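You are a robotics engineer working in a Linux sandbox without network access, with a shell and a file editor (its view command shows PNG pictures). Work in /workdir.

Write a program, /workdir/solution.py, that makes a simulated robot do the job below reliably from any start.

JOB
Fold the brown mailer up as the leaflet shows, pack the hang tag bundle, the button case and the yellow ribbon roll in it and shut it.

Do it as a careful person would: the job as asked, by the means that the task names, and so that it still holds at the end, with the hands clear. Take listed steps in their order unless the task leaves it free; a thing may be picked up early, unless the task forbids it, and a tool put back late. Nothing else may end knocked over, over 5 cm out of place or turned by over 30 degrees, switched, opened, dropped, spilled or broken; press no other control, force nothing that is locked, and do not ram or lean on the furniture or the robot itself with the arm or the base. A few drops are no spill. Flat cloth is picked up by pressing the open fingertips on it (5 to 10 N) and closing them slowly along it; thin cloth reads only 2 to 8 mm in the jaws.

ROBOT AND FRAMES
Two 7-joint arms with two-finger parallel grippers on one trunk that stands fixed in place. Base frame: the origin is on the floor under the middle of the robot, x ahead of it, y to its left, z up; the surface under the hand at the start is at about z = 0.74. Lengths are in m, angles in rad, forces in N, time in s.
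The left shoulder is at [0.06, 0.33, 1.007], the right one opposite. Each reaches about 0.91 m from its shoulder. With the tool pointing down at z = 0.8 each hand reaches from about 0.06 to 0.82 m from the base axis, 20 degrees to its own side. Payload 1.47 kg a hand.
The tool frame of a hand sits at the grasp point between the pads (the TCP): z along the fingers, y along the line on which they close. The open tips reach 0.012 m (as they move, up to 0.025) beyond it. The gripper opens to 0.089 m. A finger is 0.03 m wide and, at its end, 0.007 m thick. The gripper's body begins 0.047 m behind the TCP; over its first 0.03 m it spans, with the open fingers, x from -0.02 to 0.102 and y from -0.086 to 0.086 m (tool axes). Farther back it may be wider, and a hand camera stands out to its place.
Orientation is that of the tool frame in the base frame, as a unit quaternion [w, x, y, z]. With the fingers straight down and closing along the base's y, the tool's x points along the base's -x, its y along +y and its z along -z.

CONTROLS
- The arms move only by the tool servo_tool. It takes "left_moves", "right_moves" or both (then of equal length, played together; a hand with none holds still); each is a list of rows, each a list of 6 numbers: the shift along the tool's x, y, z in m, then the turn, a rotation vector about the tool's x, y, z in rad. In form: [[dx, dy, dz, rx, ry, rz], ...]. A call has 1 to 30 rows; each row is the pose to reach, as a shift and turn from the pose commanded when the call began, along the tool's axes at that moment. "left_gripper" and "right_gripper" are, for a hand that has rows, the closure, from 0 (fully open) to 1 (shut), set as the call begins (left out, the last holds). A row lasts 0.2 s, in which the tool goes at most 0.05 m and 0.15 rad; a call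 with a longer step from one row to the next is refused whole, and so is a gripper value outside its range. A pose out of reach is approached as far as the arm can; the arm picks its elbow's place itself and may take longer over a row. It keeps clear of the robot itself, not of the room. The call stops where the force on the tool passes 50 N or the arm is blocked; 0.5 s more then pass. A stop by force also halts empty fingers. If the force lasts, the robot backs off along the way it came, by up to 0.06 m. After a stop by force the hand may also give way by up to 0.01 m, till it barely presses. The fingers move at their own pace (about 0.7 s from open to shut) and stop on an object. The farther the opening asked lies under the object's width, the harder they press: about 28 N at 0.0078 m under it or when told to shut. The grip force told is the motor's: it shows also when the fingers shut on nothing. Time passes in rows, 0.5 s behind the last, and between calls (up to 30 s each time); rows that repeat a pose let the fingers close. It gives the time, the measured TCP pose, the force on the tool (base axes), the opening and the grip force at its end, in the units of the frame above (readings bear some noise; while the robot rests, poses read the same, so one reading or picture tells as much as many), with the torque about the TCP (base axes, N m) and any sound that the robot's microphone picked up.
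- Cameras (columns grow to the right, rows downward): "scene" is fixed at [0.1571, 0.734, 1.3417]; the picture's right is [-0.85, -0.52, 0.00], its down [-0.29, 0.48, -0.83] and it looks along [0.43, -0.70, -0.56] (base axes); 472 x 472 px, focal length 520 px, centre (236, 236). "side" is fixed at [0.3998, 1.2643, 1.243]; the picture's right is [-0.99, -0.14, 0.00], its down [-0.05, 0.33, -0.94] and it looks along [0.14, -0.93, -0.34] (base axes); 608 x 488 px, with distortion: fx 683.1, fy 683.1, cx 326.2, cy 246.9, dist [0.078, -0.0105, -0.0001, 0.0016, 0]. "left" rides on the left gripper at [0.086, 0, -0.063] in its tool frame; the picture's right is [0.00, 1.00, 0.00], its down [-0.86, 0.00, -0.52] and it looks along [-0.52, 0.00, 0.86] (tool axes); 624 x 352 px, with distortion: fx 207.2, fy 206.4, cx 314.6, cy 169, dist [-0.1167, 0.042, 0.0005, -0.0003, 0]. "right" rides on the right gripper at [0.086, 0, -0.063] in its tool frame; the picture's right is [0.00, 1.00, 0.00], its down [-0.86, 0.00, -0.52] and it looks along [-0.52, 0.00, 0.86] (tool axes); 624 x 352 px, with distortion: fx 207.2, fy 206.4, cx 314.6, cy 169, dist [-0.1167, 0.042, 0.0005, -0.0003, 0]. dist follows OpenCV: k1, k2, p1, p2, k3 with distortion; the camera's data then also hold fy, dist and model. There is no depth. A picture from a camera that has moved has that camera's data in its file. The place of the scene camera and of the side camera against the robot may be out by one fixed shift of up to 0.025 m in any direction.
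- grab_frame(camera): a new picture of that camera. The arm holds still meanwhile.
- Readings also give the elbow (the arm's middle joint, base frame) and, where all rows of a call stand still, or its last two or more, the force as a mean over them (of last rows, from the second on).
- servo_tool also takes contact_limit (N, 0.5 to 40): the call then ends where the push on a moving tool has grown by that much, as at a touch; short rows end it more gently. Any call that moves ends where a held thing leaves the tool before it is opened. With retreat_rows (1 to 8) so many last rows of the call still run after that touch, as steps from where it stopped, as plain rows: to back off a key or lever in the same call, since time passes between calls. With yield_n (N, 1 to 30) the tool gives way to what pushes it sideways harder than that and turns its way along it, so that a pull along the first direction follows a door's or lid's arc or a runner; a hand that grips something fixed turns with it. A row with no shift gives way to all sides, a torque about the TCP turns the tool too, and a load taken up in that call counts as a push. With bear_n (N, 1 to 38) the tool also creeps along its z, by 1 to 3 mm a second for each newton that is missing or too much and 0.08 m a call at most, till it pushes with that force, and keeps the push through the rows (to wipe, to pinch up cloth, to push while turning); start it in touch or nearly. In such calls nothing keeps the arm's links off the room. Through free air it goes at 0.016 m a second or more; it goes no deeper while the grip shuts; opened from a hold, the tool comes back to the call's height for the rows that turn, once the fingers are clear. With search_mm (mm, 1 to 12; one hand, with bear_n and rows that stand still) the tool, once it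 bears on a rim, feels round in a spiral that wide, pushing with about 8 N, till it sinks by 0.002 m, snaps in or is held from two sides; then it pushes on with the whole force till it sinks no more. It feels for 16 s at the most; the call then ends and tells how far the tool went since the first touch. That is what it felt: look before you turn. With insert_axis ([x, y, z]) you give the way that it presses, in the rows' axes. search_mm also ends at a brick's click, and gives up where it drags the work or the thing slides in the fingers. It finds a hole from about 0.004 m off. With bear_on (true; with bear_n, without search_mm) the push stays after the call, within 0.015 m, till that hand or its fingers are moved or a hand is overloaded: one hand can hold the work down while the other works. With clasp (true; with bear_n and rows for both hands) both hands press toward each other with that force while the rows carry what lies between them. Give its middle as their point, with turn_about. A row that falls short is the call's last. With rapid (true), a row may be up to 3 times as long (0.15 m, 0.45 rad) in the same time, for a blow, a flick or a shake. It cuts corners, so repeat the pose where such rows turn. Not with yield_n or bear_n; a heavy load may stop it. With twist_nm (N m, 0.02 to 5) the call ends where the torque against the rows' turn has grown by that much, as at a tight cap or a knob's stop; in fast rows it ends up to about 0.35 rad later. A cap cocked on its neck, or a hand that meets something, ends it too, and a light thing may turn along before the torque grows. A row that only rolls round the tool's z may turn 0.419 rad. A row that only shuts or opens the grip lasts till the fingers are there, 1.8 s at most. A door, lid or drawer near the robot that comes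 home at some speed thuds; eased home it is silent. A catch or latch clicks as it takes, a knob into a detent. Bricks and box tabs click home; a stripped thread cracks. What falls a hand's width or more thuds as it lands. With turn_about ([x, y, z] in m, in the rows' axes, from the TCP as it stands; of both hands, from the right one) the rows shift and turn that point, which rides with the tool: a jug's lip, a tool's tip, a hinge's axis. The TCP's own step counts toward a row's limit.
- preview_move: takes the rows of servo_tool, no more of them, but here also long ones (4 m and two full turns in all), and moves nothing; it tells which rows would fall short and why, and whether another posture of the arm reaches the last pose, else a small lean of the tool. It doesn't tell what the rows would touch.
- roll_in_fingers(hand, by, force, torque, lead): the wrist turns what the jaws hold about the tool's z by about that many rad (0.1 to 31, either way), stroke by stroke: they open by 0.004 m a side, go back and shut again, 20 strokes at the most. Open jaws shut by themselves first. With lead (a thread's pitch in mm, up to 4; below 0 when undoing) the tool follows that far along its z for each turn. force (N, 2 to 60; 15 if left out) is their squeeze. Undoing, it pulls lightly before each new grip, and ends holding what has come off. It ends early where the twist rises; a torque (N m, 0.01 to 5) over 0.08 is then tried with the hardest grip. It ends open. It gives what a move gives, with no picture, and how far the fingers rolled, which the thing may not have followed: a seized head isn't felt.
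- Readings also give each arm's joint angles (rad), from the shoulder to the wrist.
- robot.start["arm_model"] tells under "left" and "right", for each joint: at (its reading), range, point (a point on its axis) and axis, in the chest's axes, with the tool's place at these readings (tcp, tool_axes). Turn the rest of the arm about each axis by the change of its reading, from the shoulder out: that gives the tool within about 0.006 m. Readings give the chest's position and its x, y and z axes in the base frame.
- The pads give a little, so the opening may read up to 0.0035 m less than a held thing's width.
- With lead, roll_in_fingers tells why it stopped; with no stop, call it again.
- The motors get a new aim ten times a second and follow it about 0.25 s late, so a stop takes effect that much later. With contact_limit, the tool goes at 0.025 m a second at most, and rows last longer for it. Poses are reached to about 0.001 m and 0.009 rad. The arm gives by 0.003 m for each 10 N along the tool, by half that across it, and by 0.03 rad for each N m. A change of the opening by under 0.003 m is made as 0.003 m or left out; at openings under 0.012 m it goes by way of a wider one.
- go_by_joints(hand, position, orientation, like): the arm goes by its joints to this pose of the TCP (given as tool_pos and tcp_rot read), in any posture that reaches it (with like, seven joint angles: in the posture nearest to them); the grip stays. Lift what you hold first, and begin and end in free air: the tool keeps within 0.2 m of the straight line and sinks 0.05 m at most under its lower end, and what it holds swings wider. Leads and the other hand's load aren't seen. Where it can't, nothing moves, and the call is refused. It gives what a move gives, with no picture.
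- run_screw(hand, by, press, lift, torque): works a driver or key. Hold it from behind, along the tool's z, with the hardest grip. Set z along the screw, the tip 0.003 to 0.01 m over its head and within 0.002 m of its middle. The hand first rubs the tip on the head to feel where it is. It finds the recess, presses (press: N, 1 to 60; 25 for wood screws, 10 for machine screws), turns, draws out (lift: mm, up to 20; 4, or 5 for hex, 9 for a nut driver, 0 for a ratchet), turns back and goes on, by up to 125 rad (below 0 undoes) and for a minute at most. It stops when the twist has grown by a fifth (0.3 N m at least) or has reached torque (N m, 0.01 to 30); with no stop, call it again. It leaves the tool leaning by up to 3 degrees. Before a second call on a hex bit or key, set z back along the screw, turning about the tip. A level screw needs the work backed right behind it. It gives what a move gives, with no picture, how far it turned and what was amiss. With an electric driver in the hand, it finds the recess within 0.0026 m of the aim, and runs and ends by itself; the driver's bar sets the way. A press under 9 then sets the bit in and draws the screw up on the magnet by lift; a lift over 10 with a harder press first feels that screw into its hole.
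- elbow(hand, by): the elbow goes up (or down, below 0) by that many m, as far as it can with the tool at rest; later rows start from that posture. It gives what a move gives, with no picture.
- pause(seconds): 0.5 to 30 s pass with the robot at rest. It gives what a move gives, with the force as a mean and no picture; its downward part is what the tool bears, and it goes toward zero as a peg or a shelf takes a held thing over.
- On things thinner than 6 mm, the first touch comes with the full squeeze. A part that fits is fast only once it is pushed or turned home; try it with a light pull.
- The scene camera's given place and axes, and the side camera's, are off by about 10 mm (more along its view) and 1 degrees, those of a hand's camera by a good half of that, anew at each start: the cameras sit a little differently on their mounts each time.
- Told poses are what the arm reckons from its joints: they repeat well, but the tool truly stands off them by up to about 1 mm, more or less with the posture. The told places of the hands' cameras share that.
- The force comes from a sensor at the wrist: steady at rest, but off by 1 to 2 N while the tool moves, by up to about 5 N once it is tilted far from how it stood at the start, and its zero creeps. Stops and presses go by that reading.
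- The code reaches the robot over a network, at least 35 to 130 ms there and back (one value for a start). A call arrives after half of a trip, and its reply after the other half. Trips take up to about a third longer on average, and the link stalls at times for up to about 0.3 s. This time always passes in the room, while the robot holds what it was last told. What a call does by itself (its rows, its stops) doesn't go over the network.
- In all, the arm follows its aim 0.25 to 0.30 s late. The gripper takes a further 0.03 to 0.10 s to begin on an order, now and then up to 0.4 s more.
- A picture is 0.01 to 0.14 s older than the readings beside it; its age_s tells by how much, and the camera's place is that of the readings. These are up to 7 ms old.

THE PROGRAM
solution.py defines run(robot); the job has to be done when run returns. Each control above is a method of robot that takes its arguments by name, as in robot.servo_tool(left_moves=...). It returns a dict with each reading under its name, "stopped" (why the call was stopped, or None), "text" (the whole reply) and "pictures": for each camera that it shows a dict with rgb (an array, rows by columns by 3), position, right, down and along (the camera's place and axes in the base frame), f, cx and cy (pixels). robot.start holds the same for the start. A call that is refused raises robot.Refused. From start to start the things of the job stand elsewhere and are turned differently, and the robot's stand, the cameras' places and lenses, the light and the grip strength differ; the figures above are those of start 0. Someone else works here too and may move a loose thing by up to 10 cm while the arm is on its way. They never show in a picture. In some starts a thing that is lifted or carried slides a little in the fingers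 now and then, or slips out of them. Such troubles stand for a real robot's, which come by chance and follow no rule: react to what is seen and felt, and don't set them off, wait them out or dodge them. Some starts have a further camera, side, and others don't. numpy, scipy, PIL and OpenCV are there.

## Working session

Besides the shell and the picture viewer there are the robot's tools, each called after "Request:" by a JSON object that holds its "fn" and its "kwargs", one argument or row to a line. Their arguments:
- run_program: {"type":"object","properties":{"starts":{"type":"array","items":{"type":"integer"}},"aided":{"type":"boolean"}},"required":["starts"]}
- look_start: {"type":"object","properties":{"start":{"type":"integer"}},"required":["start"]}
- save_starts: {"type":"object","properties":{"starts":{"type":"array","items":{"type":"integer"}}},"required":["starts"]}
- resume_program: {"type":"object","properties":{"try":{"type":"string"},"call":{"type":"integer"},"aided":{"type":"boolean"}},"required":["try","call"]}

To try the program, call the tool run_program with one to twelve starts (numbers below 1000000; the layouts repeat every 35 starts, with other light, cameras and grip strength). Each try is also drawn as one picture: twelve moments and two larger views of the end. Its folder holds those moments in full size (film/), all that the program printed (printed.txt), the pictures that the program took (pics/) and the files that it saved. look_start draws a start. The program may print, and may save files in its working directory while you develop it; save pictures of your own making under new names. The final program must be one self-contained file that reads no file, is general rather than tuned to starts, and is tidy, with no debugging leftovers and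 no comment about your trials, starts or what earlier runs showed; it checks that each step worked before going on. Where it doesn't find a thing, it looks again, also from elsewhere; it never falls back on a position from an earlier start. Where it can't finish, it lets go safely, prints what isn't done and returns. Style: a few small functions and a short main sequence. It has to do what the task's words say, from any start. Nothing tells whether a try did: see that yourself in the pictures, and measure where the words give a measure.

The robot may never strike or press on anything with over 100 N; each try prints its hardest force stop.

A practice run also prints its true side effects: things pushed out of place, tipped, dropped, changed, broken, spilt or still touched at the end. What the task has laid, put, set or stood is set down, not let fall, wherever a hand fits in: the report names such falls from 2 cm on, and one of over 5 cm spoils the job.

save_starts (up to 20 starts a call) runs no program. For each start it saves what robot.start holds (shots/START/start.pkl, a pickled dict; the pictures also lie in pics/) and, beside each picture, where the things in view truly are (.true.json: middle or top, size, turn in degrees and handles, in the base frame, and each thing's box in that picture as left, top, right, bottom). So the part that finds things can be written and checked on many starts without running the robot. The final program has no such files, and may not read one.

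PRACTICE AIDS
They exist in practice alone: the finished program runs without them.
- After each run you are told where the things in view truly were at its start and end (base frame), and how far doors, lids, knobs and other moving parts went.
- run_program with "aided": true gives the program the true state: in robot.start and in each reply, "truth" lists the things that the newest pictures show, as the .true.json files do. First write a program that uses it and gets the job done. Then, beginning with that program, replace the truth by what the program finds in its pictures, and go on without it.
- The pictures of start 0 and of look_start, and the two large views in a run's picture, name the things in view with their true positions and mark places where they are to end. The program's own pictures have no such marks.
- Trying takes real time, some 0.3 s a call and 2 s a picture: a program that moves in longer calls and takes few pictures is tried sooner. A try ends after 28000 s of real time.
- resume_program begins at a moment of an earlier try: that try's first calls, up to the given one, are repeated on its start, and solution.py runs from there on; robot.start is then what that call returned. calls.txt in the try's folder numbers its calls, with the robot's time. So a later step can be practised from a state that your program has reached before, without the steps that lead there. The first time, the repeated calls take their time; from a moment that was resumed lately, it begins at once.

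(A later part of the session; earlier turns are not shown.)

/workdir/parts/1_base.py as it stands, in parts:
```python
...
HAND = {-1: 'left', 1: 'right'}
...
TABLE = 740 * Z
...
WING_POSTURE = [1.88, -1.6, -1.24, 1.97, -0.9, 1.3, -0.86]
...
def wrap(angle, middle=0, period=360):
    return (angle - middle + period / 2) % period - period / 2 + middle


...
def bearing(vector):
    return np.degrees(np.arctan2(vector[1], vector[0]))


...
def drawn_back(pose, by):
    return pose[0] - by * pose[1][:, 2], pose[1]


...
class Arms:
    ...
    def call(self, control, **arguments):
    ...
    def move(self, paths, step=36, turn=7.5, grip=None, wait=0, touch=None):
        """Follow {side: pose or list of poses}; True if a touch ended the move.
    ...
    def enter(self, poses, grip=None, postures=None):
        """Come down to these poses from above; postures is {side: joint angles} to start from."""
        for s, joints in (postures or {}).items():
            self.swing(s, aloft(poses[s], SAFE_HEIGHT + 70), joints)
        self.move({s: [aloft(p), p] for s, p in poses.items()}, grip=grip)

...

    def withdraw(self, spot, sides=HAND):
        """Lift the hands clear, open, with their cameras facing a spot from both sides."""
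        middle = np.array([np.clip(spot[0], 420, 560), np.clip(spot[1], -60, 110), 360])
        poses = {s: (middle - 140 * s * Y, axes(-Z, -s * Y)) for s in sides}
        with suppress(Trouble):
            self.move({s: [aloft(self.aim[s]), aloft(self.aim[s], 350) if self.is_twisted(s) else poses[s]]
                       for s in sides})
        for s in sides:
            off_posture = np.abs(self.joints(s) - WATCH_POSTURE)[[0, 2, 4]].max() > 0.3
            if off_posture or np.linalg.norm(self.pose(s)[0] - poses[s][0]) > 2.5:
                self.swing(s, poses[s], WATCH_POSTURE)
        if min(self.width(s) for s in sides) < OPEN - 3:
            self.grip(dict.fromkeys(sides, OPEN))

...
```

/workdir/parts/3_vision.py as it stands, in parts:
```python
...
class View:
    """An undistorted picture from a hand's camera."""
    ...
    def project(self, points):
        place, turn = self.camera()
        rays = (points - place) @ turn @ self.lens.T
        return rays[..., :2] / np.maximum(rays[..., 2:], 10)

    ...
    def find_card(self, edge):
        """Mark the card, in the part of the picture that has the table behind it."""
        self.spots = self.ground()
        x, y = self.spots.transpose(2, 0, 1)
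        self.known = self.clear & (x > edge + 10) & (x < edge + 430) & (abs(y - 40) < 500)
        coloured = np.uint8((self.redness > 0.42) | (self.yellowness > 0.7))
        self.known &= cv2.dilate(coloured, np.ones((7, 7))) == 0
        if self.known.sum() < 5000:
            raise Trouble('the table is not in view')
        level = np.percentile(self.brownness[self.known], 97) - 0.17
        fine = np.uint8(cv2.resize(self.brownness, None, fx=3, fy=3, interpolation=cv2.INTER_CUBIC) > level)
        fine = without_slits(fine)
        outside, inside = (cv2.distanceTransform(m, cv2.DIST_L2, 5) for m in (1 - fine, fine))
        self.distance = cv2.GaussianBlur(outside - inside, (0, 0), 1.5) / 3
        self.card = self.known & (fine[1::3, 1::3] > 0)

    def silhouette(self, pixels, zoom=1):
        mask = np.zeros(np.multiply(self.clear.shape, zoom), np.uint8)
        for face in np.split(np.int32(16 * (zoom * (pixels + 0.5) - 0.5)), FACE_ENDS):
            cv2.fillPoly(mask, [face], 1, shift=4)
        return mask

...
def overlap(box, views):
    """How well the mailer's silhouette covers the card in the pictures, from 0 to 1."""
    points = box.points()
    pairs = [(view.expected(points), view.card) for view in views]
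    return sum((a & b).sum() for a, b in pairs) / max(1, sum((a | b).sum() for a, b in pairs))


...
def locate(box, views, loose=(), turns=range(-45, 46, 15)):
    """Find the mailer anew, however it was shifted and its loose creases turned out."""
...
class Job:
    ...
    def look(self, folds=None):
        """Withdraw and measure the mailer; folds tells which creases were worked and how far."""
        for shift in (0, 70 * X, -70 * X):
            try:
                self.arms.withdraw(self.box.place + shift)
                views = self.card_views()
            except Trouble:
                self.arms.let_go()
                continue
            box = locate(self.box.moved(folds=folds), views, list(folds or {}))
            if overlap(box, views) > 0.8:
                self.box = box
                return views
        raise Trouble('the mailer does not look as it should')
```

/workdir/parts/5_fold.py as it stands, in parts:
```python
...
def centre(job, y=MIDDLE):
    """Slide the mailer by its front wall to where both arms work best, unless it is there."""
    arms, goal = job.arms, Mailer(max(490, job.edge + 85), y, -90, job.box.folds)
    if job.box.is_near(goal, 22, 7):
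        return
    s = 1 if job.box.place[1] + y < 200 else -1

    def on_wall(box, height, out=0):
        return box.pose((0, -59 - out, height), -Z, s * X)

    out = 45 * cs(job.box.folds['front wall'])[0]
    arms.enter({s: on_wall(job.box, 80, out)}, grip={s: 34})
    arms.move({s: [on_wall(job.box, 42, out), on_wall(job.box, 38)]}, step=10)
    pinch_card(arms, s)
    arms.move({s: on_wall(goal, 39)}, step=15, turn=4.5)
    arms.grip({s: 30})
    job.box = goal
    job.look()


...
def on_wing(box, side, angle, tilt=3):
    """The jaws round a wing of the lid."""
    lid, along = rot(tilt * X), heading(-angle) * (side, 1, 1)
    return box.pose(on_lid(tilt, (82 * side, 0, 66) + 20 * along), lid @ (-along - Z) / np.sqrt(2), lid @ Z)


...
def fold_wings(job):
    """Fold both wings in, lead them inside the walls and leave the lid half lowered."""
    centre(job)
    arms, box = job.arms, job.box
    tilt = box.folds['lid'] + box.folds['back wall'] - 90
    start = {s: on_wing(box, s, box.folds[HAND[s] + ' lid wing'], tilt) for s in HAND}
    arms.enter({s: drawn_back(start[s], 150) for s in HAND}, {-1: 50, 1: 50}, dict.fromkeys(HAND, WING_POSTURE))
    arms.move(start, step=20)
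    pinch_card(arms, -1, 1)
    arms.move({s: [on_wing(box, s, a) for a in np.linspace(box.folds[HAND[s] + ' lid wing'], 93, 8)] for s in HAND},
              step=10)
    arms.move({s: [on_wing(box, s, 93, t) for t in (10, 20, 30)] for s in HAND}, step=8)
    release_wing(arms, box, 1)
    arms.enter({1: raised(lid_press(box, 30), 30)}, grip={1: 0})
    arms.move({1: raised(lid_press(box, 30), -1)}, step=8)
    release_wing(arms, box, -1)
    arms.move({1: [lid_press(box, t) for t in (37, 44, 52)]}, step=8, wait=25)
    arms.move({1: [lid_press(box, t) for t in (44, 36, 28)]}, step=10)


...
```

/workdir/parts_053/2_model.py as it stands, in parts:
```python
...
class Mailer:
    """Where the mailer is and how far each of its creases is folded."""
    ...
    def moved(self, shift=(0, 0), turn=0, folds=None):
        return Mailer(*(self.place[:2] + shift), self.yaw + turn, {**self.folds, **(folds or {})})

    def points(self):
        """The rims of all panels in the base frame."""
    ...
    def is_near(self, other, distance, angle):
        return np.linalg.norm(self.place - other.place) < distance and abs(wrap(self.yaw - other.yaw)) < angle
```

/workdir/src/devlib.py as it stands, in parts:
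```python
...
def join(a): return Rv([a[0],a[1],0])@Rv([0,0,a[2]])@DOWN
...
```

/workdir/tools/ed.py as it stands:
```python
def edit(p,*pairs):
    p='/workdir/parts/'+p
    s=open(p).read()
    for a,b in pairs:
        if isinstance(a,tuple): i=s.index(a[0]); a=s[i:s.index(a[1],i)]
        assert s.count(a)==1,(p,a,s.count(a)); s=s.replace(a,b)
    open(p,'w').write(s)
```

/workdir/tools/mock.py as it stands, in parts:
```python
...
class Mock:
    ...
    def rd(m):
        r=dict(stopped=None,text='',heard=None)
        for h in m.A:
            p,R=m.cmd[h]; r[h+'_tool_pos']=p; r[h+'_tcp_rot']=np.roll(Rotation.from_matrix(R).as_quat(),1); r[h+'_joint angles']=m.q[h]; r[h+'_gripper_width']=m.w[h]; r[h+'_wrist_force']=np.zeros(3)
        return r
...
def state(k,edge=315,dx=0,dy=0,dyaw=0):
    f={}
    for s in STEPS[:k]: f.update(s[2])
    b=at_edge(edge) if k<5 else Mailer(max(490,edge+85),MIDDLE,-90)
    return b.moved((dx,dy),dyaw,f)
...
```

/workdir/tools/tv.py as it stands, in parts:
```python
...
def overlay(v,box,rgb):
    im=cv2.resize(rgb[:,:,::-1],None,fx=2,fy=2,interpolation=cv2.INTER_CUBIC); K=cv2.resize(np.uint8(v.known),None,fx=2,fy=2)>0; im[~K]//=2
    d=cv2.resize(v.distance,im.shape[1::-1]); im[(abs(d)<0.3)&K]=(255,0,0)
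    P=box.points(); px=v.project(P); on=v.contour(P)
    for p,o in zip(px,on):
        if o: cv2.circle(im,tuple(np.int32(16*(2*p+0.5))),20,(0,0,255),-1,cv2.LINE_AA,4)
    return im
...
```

```bash
cd /workdir/tools; python3 - <<'E'
from ed import edit
edit('1_base.py',
("""    def withdraw(self, spot, sides=HAND):""","""    def lower_elbow(self, side, height):
        for _ in range(4):
            above = self.reading[HAND[side] + '_elbow'][2] - (height + TABLE[2]) / 1000
            if above > 0.02:
                self.call('elbow', hand=HAND[side], by=-min(above, 0.08))

    def withdraw(self, spot, sides=HAND):"""))
edit('5_fold.py',
("""    arms.enter({s: drawn_back(start[s], 150) for s in HAND}, {-1: 50, 1: 50}, dict.fromkeys(HAND, WING_POSTURE))
    arms.move(start, step=20)
""","""    arms.enter({s: drawn_back(on_wing(box, s, 0), 150) for s in HAND}, {-1: 50, 1: 50}, dict.fromkeys(HAND, WING_POSTURE))
    # With the elbows high the wrists would straighten and flip half way through the fold.
    for s in HAND:
        arms.lower_elbow(s, 230)
    arms.move({s: [drawn_back(start[s], 65), start[s]] for s in HAND}, step=20)
"""),
("max(490, job.edge + 85)","max(500, job.edge + 85)"),("is_near(goal, 22, 7)","is_near(goal, 20, 7)"))
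E
sed -i 's/max(490,edge+85)/max(500,edge+85)/' mock.py
python3 - <<'E'
s=open('/workdir/tools/mock.py').read()
s=s.replace("r[h+'_wrist_force']=np.zeros(3)","r[h+'_wrist_force']=np.zeros(3); r[h+'_elbow']=np.array([0,0,.9])")
open('/workdir/tools/mock.py','w').write(s)
E
cat > lk.py <<'E'
"""lk.py RUNDIR i [i..]: replay saved looks, draw overlays; no index: list all"""
import sys,pickle; sys.path.insert(0,'/workdir/tools')
from tv import *
def load(L):
    V=[View(p,h,L['mounts'][1 if c=='right' else -1]) for c,p,h in L['pics']]
    for v in V: v.find_card(L['edge'])
    return V
def draw(L,V,b):
    return np.hstack([overlay(v,b,cv2.undistort(p['rgb'],v.lens,np.array(p['dist'])))[:, 220:1030] for v,(c,p,h) in zip(V,L['pics'])])
if __name__=='__main__':
    LL=pickle.load(open(f'/workdir/runs/{sys.argv[1]}/looks.pkl','rb')); ims=[]
    for i in map(int,sys.argv[2:]) if sys.argv[2:] else range(1,len(LL)):
        L=LL[i]; V=load(L); b=locate(Mailer(*L['prior']).moved(folds=L['folds']),V,list(L['folds'] or {}))
        print(i,f'{overlap(b,V):.2f}',b.place,{n:round(b.folds[n]) for n in L['folds'] or {}}); ims.append(draw(L,V,b))
    if sys.argv[2:]: cv2.imwrite('/workdir/view/a.png',np.vstack(ims))
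E
python3 lk.py 054_start9; python3 lk.py 054_start9 7 15
```

```text
1 0.98 [614.7  11.5   0. ] {}
2 0.98 [486.  -27.9   0. ] {}
3 0.98 [435.5  48.8   0. ] {}
4 0.98 [439.4  49.3   0. ] {'front wall': 45}
5 0.98 [442.   44.8   0. ] {'back wall': 43, 'front wall': 36}
6 0.98 [444.5  44.5   0. ] {'front wall': 80}
7 0.83 [444.9  43.9   0. ] {'back wall': 79, 'lid': 11}
8 0.91 [488.9  25.3   0. ] {}
9 0.96 [494.   25.8   0. ] {'right front ear': 91, 'right back ear': 90}
10 0.95 [497.1  25.9   0. ] {'left front ear': 87, 'left back ear': 92}
11 0.91 [498.6  26.9   0. ] {'right outer wall': 92, 'right wall top': 94, 'right inner wall': 93, 'front wall': 89, 'back wall': 88}
12 0.88 [496.7  27.1   0. ] {'lid': 1}
13 0.83 [496.   26.5   0. ] {'left outer wall': 87, 'left wall top': 90, 'left inner wall': 90, 'front wall': 91, 'back wall': 88}
14 0.83 [495.7  26.6   0. ] {}
15 0.79 [496.4  26.3   0. ] {}
16 0.79 [496.7  26.6   0. ] {}
7 0.83 [444.9  43.9   0. ] {'back wall': 79, 'lid': 11}
15 0.79 [496.4  26.3   0. ] {}
```

View /workdir/view/a.png

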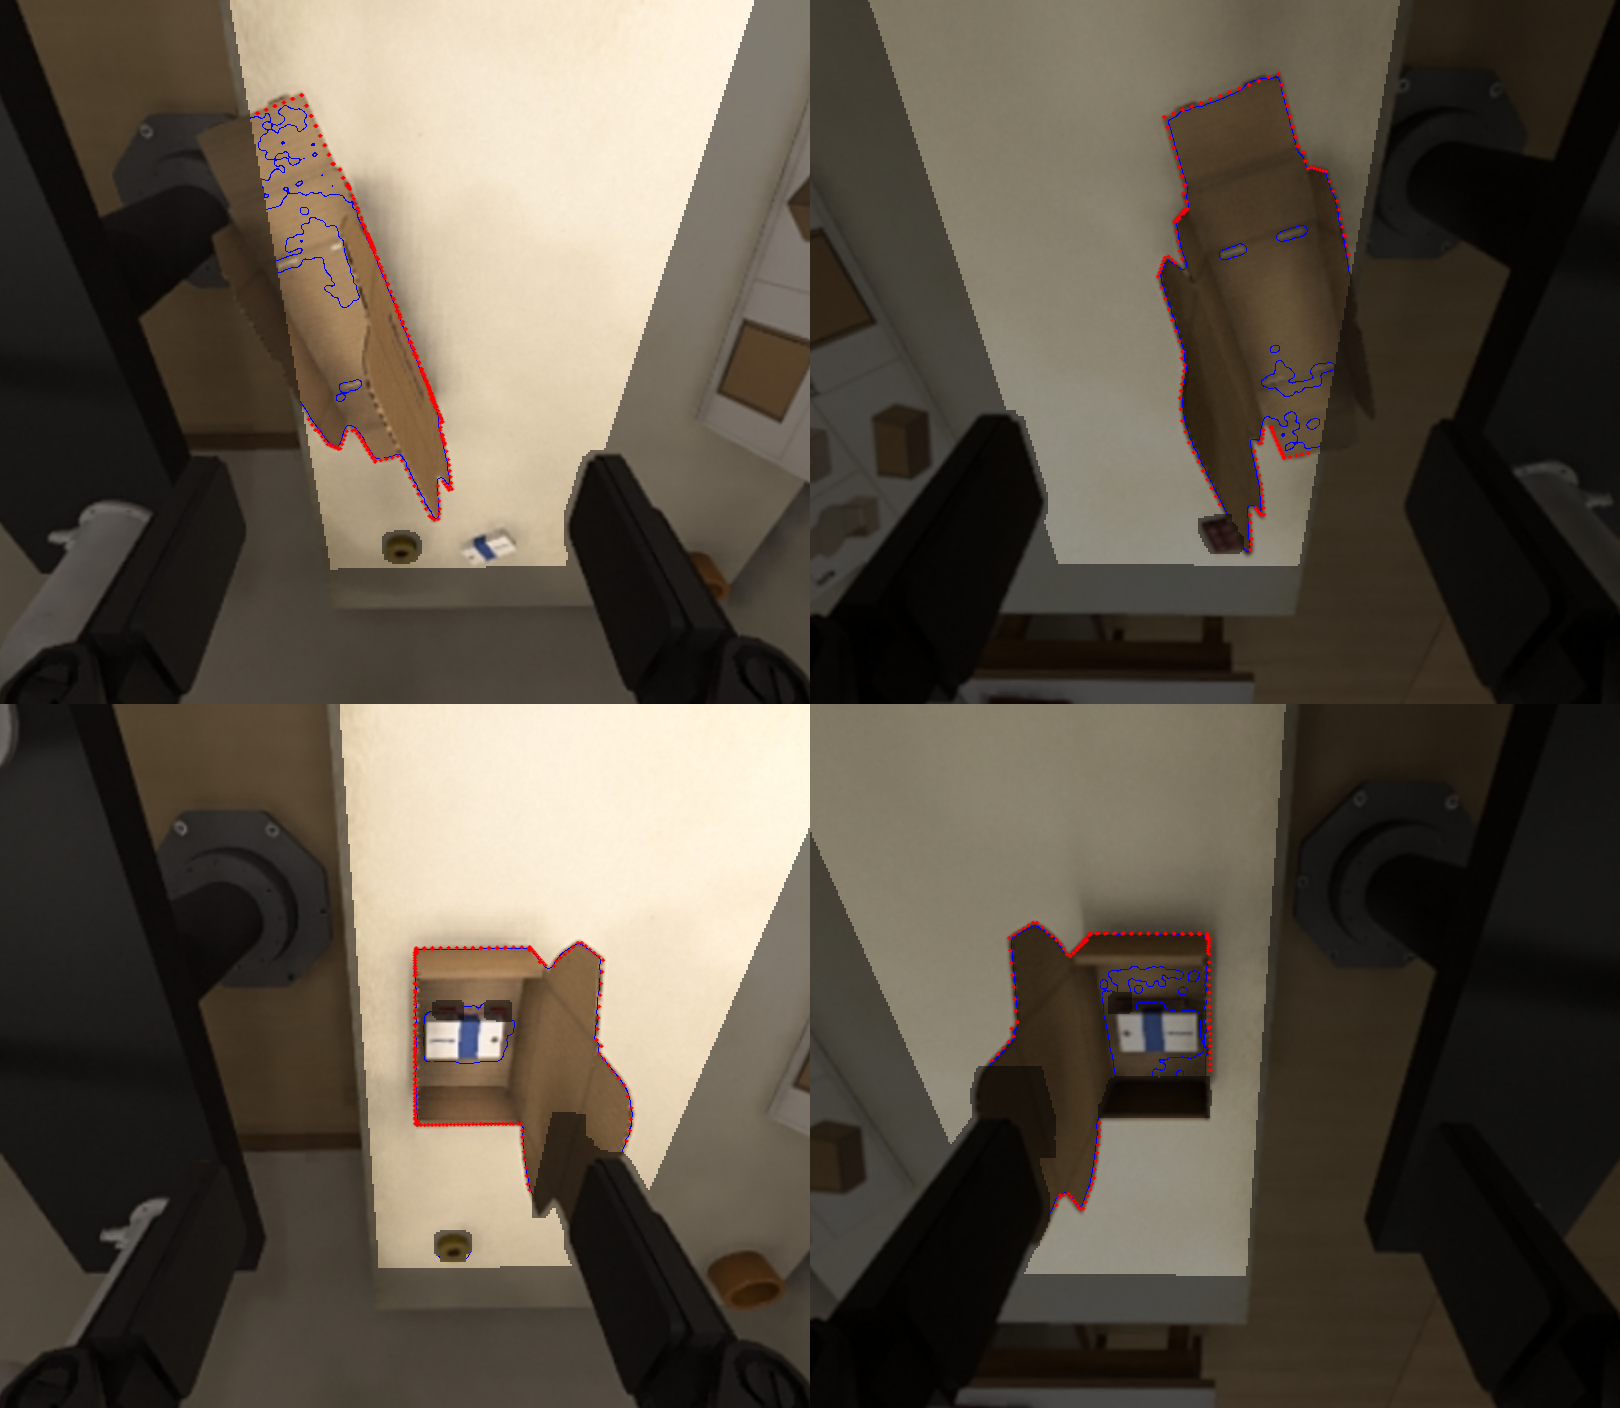

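```bash
cd /workdir/tools; nproc; cat > lv.py <<'E'
import sys,pickle,glob; sys.path.insert(0,'/workdir/tools')
from lk import *
def true(T,L):
    m=T.get('brown mailer')
    if not m: return None
    yaw=m['yaw']; P=[T.get(f'brown mailer {k} outer wall') for k in('left','right')]
    if all(P): yaw=bearing(np.array(P[1]['pivot'])-P[0]['pivot'])
    return Mailer(m['centre'][0]*1e3,m['centre'][1]*1e3,yaw,{**L['prior'][3],**(L['folds'] or {}),**{n[13:]:t['now'] for n,t in T.items() if 'now' in t and n.startswith('brown')}})
if __name__=='__main__':
  for d in sorted(glob.glob('/workdir/runs/05[34]_*')):
    LL=pickle.load(open(d+'/looks.pkl','rb'))
    for i in (1,len(LL)//2,len(LL)-3):
        L=LL[i]; b=true(L['truth'],L); s=''
        if not b: continue
        for v in load(L):
            S=np.uint8(v.silhouette(v.project(b.points()))); I=v.known&(cv2.erode(S,np.ones((7,7)))>0); O=v.known&(cv2.dilate(S,np.ones((7,7)))==0); N=O&(cv2.dilate(S,np.ones((25,25)))>0)
            B=v.brownness; t=np.median(B[v.known]); f=lambda x:' '.join(f'{100*(y-t):3.0f}' for y in np.atleast_1d(x))
            s+=f" | t{t:.2f} far{f(np.percentile(B[O],[1,99]))} near{f(np.percentile(B[N],[50,99]))} card{f(np.percentile(B[I],[8,50,95]))} lv{f(np.percentile(B[v.known],97)-.17)}"
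        print(d[-11:],i,s)
E
python3 lv.py
```

```text
2
053_start17 1  | t0.46 far-35 -12 near-22 -16 card  4   6   9 lv -8 | t0.20 far -9   4 near -4   2 card 23  25  28 lv 10
053_start17 10  | t0.26 far -7   9 near -1  28 card -0  29  42 lv 20 | t0.20 far-11   3 near -2  15 card -7  29  60 lv 21
053_start17 17  | t0.26 far -8  39 near  1  42 card -1  31  43 lv 23 | t0.20 far -9  38 near -1  39 card -6  30  56 lv 22
/053_start2 1  | t0.36 far -6   7 near -3   7 card 25  27  31 lv 13 | t0.29 far -7   7 near -3   5 card 25  27  31 lv 13
/053_start2 10  | t0.34 far -3  11 near  1  34 card  1  31  46 lv 25 | t0.28 far -5   9 near -2  17 card -3  31  58 lv 24
/053_start2 17  | t0.33 far -3  40 near  2  42 card  0  35  47 lv 24 | t0.28 far -6  39 near -1  40 card -3  35  57 lv 25
053_start24 1  | t0.25 far -7   5 near -3   1 card 22  24  28 lv 10 | t0.16 far -8   3 near -3   0 card 22  25  29 lv 11
053_start24 8  | t0.23 far -8  31 near -0  33 card 25  29  36 lv 17 | t0.15 far -7  30 near -1  32 card 25  30  36 lv 16
053_start24 14  | t0.22 far -4   9 near  0  36 card -2  30  44 lv 22 | t0.14 far-15   5 near -1  35 card -4  29  69 lv 22
053_start30 1  | t0.13 far -8   6 near -1   5 card 26  28  31 lv 14 | t0.27 far -8   3 near -3   2 card 24  27  29 lv 12
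053_start30 8  | t0.12 far -9  33 near  1  33 card 26  30  36 lv 16 | t0.25 far -5  33 near  1  34 card 27  31  42 lv 17
053_start30 13  | t0.11 far -7   7 near  1  33 card -0  31  43 lv 20 | t0.24 far -4   7 near -1  34 card -2  31  60 lv 21
053_start33 1  | t0.18 far -4   8 near -2   5 card 25  27  31 lv 13 | t0.18 far -6   6 near -2   4 card 25  28  31 lv 14
053_start33 10  | t0.17 far -3   9 near -0  21 card -1  29  43 lv 20 | t0.17 far -4   7 near -2   9 card -3  28  59 lv 22
053_start33 18  | t0.17 far -2  37 near  1  40 card -2  31  43 lv 22 | t0.17 far -4  36 near -1  38 card -3  32  57 lv 22
/053_start9 1  | t0.29 far-16   4 near -7   1 card 20  24  27 lv  9 | t0.27 far-18   2 near -5   1 card 23  27  32 lv 15
/053_start9 3  | t0.24 far-11   7 near -5   6 card 25  28  31 lv 14 | t0.23 far-12   6 near -4   6 card 27  30  35 lv 17
/053_start9 4  | t0.24 far-14   7 near -5   6 card 25  27  32 lv 14 | t0.23 far-12   8 near -3  10 card 26  29  36 lv 16
/054_start1 1  | t0.27 far-17   6 near -5   5 card 23  25  28 lv 11 | t0.28 far-28   7 near-27   6 card 14  21  31 lv 14
/054_start1 10  | t0.24 far-12   9 near  1   7 card 28  32  45 lv 23 | t0.03 far -4  29 near -3  34 card 40  57  90 lv 45
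/054_start1 18  | t0.23 far -8  10 near  4  32 card 14  42  48 lv 26 | t0.16 far-16  19 near -9  36 card 28  51  66 lv 36
054_start17 1  | t0.46 far-29 -12 near-22 -17 card  3   6   9 lv -8 | t0.20 far-15   4 near -4   2 card 23  25  28 lv 10
054_start17 10  | t0.26 far -7  18 near -0  35 card 26  30  43 lv 20 | t0.20 far -9  19 near -1  39 card 26  30  70 lv 21
054_start17 18  | t0.25 far -9   9 near  2  10 card 28  40  50 lv 25 | t0.20 far -9  11 near -1  15 card 18  38  50 lv 23
054_start23 1  | t0.34 far -9   3 near -6   1 card 21  24  27 lv  9 | t0.38 far -7   4 near -5   1 card 24  26  29 lv 12
054_start23 3  | t0.31 far -6   7 near -4   3 card 24  27  31 lv 13 | t0.36 far -6   4 near -4   5 card 25  28  32 lv 14
054_start23 4  | t0.30 far -6   8 near -2   3 card 26  29  31 lv 14 | t0.37 far -7   4 near -3   8 card 26  28  31 lv 14
054_start24 1  | t0.25 far-16   5 near -3   1 card 21  24  27 lv 10 | t0.16 far -8   3 near -3   0 card 22  25  29 lv 11
054_start24 3  | t0.23 far-10   8 near -2   5 card 24  27  31 lv 13 | t0.14 far -5   5 near -2   4 card 25  28  32 lv 14
054_start24 4  | t0.22 far -4   9 near -1   5 card 26  29  32 lv 15 | t0.16 far -8   3 near -4   7 card 24  27  31 lv 13
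054_start30 1  | t0.13 far -8   6 near -1   5 card 26  28  31 lv 14 | t0.27 far -8   3 near -3   2 card 25  27  30 lv 13
054_start30 10  | t0.11 far -7  26 near  1  36 card 28  30  43 lv 20 | t0.24 far -4  17 near -0  38 card 28  32  64 lv 21
054_start30 18  | t0.11 far -7   6 near  1   6 card 24  37  42 lv 22 | t0.24 far -4   6 near -1   7 card 27  38  58 lv 23
054_start32 1  | t0.22 far -3   6 near -0   8 card 28  30  33 lv 15 | t0.37 far-15  -4 near-10  -2 card 18  21  24 lv  7
054_start32 10  | t0.22 far -3  27 near  2  37 card 27  30  45 lv 25 | t0.27 far -6   9 near  1  37 card 27  31  61 lv 26
054_start32 17  | t0.21 far -2   8 near  1   8 card 27  38  46 lv 23 | t0.27 far -4   7 near -1   8 card 24  38  58 lv 24
054_start33 1  | t0.18 far -4   8 near -2   5 card 25  27  31 lv 13 | t0.18 far -6   6 near -2   3 card 25  28  31 lv 14
054_start33 11  | t0.17 far -3   8 near -1   6 card 26  30  40 lv 19 | t0.17 far -5   5 near -2   5 card 24  32  57 lv 20
054_start33 20  | t0.17 far -2   8 near  1   7 card  3  37  46 lv 22 | t0.17 far -4   6 near -1   7 card 21  37  67 lv 24
/054_start9 1  | t0.29 far-16   4 near -7   1 card 20  24  27 lv  9 | t0.27 far-18   2 near -4   1 card 23  27  32 lv 15
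/054_start9 8  | t0.24 far-10  38 near  2  41 card 28  32  42 lv 24 | t0.25 far-14  45 near  1  48 card 28  33  47 lv 29
/054_start9 14  | t0.22 far-16  10 near  3   7 card 30  41  48 lv 29 | t0.23 far-13   7 near -3   8 card 11  43  66 lv 35
```

```bash
cd /workdir/tools; cp ../parts/3_vision.py /tmp/3_old.py; cat > ev.py <<'E'
"""ev.py GLOB: replay all looks with the present vision and report errors"""
import sys,pickle,glob,time; sys.path.insert(0,'/workdir/tools')
from lv import *
R=[];t0=time.time()
for d in sorted(glob.glob('/workdir/runs/'+sys.argv[1])):
    LL=pickle.load(open(d+'/looks.pkl','rb')); O=[];E=[];F=[]
    for i,L in enumerate(LL):
        if L['tag']=='survey': continue
        t=true(L['truth'],L)
        if not t: continue
        V=load(L); b=locate(Mailer(*L['prior']).moved(folds=L['folds']),V,list(L['folds'] or {}))
        O.append(overlap(b,V)); E.append([*(b.place-t.place)[:2],wrap(b.yaw-t.yaw)])
        F+=[abs(b.folds[n]-t.folds[n]) for n in L['folds'] or {} if 'brown mailer '+n in L['truth'] and 'top' not in n and 'inner' not in n and 'wing' not in n]
    E=np.array(E); print(d[-11:],f'o min {min(O):.2f} med {np.median(O):.2f} mean{E.mean(0)} sd{E.std(0).round(2)*10} max{abs(E).max(0)} fold {np.mean(F):.2f} {max(F):.0f}',flush=True)
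print(time.time()-t0)
E
python3 ev.py '054*' > /tmp/ev_old.txt &
sleep 5; python3 - <<'E'
from ed import edit
edit('3_vision.py',
("""        level = np.percentile(self.brownness[self.known], 97) - 0.17
""","""        shades = self.brownness[self.known]
        level = np.percentile(shades, 97) - 0.17
        for _ in range(3):
            level = (np.median(shades[shades > level]) + np.percentile(np.minimum(shades, level), 60)) / 2
"""))
E
python3 - <<'E'
from ed import edit
edit('3_vision.py',
("np.percentile(np.minimum(shades, level), 60)","np.percentile(shades[shades <= level], 70)"),
("np.percentile(shades, 97) - 0.17","max(shades.min(), np.percentile(shades, 97) - 0.17)"))
E
python3 ev.py '054*' > /tmp/ev_new.txt; wait; cat /tmp/ev_old.txt /tmp/ev_new.txt
```

```text
/054_start1 o min 0.82 med 0.93 mean[-0.7 -1.5  0.3] sd[3.3 4.4 1.3] max[1.4 2.6 0.6] fold 2.22 5
054_start17 o min 0.82 med 0.94 mean[ 0.6 -0.6  0.1] sd[3.5 3.9 2. ] max[1.2 1.6 0.5] fold 1.64 5
054_start23 o min 0.95 med 0.98 mean[ 0.9 -1.   0.1] sd[4.3 3.8 2.3] max[1.5 1.6 0.4] fold 1.01 2
054_start24 o min 0.98 med 0.98 mean[-1.  -0.   0.1] sd[2.7 3.2 1.6] max[1.4 0.5 0.4] fold 0.98 1
054_start30 o min 0.84 med 0.95 mean[0.  1.4 0.1] sd[3.1 6.2 1.9] max[0.7 2.5 0.6] fold 1.73 4
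054_start32 o min 0.83 med 0.94 mean[-0.8 -0.7 -0.3] sd[3.7 5.7 1.7] max[1.5 1.5 0.8] fold 2.14 7
054_start33 o min 0.82 med 0.94 mean[-1.1 -1.2  0.1] sd[4.8 3.7 1.6] max[2.  1.8 0.3] fold 1.55 4
/054_start9 o min 0.79 med 0.93 mean[-0.9  0.5 -0.2] sd[4.  3.5 2.4] max[1.4 1.1 0.6] fold 2.32 6
170.52410340309143
/054_start1 o min 0.85 med 0.94 mean[-0.8 -1.5  0.3] sd[3.3 3.3 1.7] max[1.3 2.1 0.7] fold 2.38 11
054_start17 o min 0.83 med 0.96 mean[ 0.6 -0.6  0.1] sd[3.7 4.1 2.1] max[1.3 1.8 0.5] fold 2.21 6
054_start23 o min 0.96 med 0.98 mean[ 0.9 -1.   0.1] sd[4.4 3.7 2.2] max[1.5 1.6 0.3] fold 0.98 2
054_start24 o min 0.97 med 0.98 mean[-1.  -0.   0.1] sd[2.8 3.5 1.6] max[1.4 0.5 0.4] fold 0.95 1
054_start30 o min 0.85 med 0.97 mean[-0.   1.4  0.1] sd[3.5 6.  2. ] max[1.  2.4 0.7] fold 2.25 7
054_start32 o min 0.85 med 0.97 mean[-0.9 -0.6 -0.3] sd[3.9 5.7 2. ] max[1.7 1.5 0.9] fold 2.42 8
054_start33 o min 0.84 med 0.95 mean[-1.1 -1.2  0.1] sd[4.7 4.  1.6] max[2.  2.2 0.4] fold 1.71 6
/054_start9 o min 0.86 med 0.98 mean[-1.   0.6 -0.2] sd[4.1 2.7 2.3] max[1.6 1.2 0.5] fold 2.60 7
155.41746854782104
```

```bash
cd /workdir/tools; python3 - <<'E'
from ed import edit
edit('3_vision.py',
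("(np.median(shades[shades > level]) + np.percentile(shades[shades <= level], 70)) / 2","0.58 * np.median(shades[shades >= level]) + 0.42 * np.percentile(shades[shades <= level], 70)"),
("overlap(box, views) > 0.8:","overlap(box, views) > 0.72:"))
E
(python3 ev.py '054*t[12]*' > /tmp/a.txt & python3 ev.py '054*t[39]*' > /tmp/b.txt; wait); cat /tmp/a.txt /tmp/b.txt; grep -A40 '== 13' ../runs/054_start33/log.txt | cut -c1-220; grep -B12 -A8 'not in the fingers' ../runs/054_start30/log.txt | cut -c1-220
```

```text
/054_start1 o min 0.84 med 0.94 mean[-0.8 -1.6  0.3] sd[3.1 3.9 1.6] max[1.3 2.2 0.7] fold 1.65 5
054_start17 o min 0.82 med 0.95 mean[ 0.6 -0.6  0.1] sd[3.6 3.9 2.1] max[1.3 1.7 0.5] fold 2.03 5
054_start23 o min 0.95 med 0.97 mean[ 0.9 -1.   0.1] sd[4.3 3.6 2.2] max[1.5 1.5 0.3] fold 0.94 2
054_start24 o min 0.97 med 0.97 mean[-1.  -0.   0.1] sd[2.7 3.2 1.6] max[1.4 0.5 0.4] fold 0.95 1
63.00092315673828
054_start30 o min 0.84 med 0.96 mean[0.  1.4 0.1] sd[3.2 6.3 2. ] max[0.7 2.5 0.6] fold 2.05 6
054_start32 o min 0.84 med 0.96 mean[-0.8 -0.7 -0.3] sd[3.8 5.8 1.8] max[1.6 1.5 0.9] fold 2.20 7
054_start33 o min 0.83 med 0.94 mean[-1.1 -1.2  0.1] sd[5.1 3.8 1.6] max[2.  1.9 0.4] fold 1.50 5
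/054_start9 o min 0.85 med 0.97 mean[-0.9  0.6 -0.2] sd[4.1 2.8 2.4] max[1.6 1.1 0.5] fold 2.58 7
92.39169788360596
== 13 shut the lid after call 455 clock 1009.9 real 2206
#457 shut:1161 l[  2 105  88]F[-0.4  0.1 -1. ]w70 m[-1  2]y0t0 wR87 Rt81
#458 shut:1162 l[ 2 76 28]F[-0.6  0.6 -1.2]w70 m[-1  1]y0t0 Ri99 Rt81
#460 shut:1163 l[ 1 76 28]F[-0.2  0.1 -1.3]w70 r[  5 -24 171]F[-0.6  0.  -0.6]w42 m[-1  1]y0t0 Ri99 Rt81
#462 shut:1166 l[ 1 75 27]F[-0.3  0.3 -1.3]w70 r[  5 -32  83]F[0.5 0.6 1.3]w44 m[-1  1]y0t0 lid67 eRF90 wR88 Rt81 tuck107
#463 shut:1167 l[ 1 76 28]F[-0.4  0.4 -1.4]w70 r[  4 -34 145]F[ 0.8 -0.8 -1.2]w60 m[-1  1]y0t0 lid66 Ri99 wR88 tuck104
#464 shut:1168 l[ 1 76 28]F[-0.4  0.3 -1.3]w70 r[ 15 -31 134]F[-0.7  0.6 -0.2]w0 m[-1  1]y0t0 lid66 wR88 Rt81 tuck104
#466 shut:1169 l[ 1 76 28]F[-0.4  0.2 -1.2]w70 r[ 14 -41  64]F[-1.1  0.1  2.4]w0 m[0 1]y0t0 lid90 eRF90 Ri99 wR89 Rt81 tuck89
#467 shut:1170 l[ 1 95 28]F[-0.1  0.2 -1.4]w70 r[ 15 -40 103]F[-0.4  0.6 -0.3]w0 m[0 1]y0t0 wL89 lid90 eRF90 Ri99 wR89 Rt81 tuck89
  look (487,22,-89) o0.91 err[-1.9 -1.1]-0.1 Rt90/81 wR80/89 lid88/90 Ri90/99
end real 2286
   swing left [ 0.2 -0.   0.2  1.7  0.   1.5  1.9] 635.6
  look (501,28,-89) o0.95 err[0.2 0.6]0.1 Rt90/85 Lt90/88 Ri90/94 Lo91/90 Li90/91
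== 10 pack the things after call 284 clock 638.8 real 1404
#286 pick_up:627 l[-413    8  113]F[-0.3 -0.5  0.1]w89 m[1 0]y-0t0 Lt88 Ri94 Rt85 @[501 442   8]y-13t0
   spot button moved [-0.2  0.9] turn 1 err [ 0.8 -0.6]
#288 pick_up:630 l[-414    7   43]F[-0.7 -0.1 -0.1]w89 m[1 0]y-0t0 eLF90 Lt88 Rt85 @[501 442   8]y-13t0
   spot button moved [ 5.1 -1.2] turn 1 err [ 5.8 -1.8]
#290 pick_up:633 l[-413    7   15]F[-0.1 -0.5  0.3]w89 m[1 0]y-0t0 eLF90 Lt88 Rt85 @[501 442   8]y-13t0
#291 pick_up:635 l[-414    5    5]F[-0.  -0.5  0.2]w52 m[1 0]y-0t0 eLF90 Lt88 Rt85 @[501 442   8]y-13t0
#292 pick_up:636 l[-414    5   35]F[-0.1 -0.7 -0.4]w52 m[1 0]y-0t0 eLF90 Lt88 Rt85 @[500 442  38]y-13t0
   ! servo_tool stopped in row 18 (left hand): the held thing left the tool; the commanded pose is now the measured one
#294 lay_in:718 l[-260  -24   35]F[-0.1  0.4  0.2]w44 m[1 0]y0t0 eLF90 Lt88 @[486 338   8]y-114t0
  #294 TROUBLE the button case is not in the fingers
#295 let_go:247 l[-260  -25   37]F[-0.2  0.   0.1]w60 m[1 0]y0t0 eLF90 Lt88
#296 let_go:250 l[-254  -37  106]F[-0.5  0.  -0.5]w60 m[1 0]y0t0 eLF90 Lt88
   swing left [-0.  -0.   0.4  1.7  0.   1.5  1.9] 672.1
   swing left [-0.  -0.   0.4  1.7  0.   1.5  1.9] 676.3
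  look (501,28,-89) o0.95 err[-0.   0.8]0.0 Rt90/85 Ri90/94
   swing left [-0.  -0.   0.4  1.7  0.   1.5  1.9] 680.0
#307 search:601 m[1 0]y0t0 eLF90 Lt88 Rt85
   swing left [-0.  -0.   0.4  1.7  0.   1.5  1.9] 685.1
```

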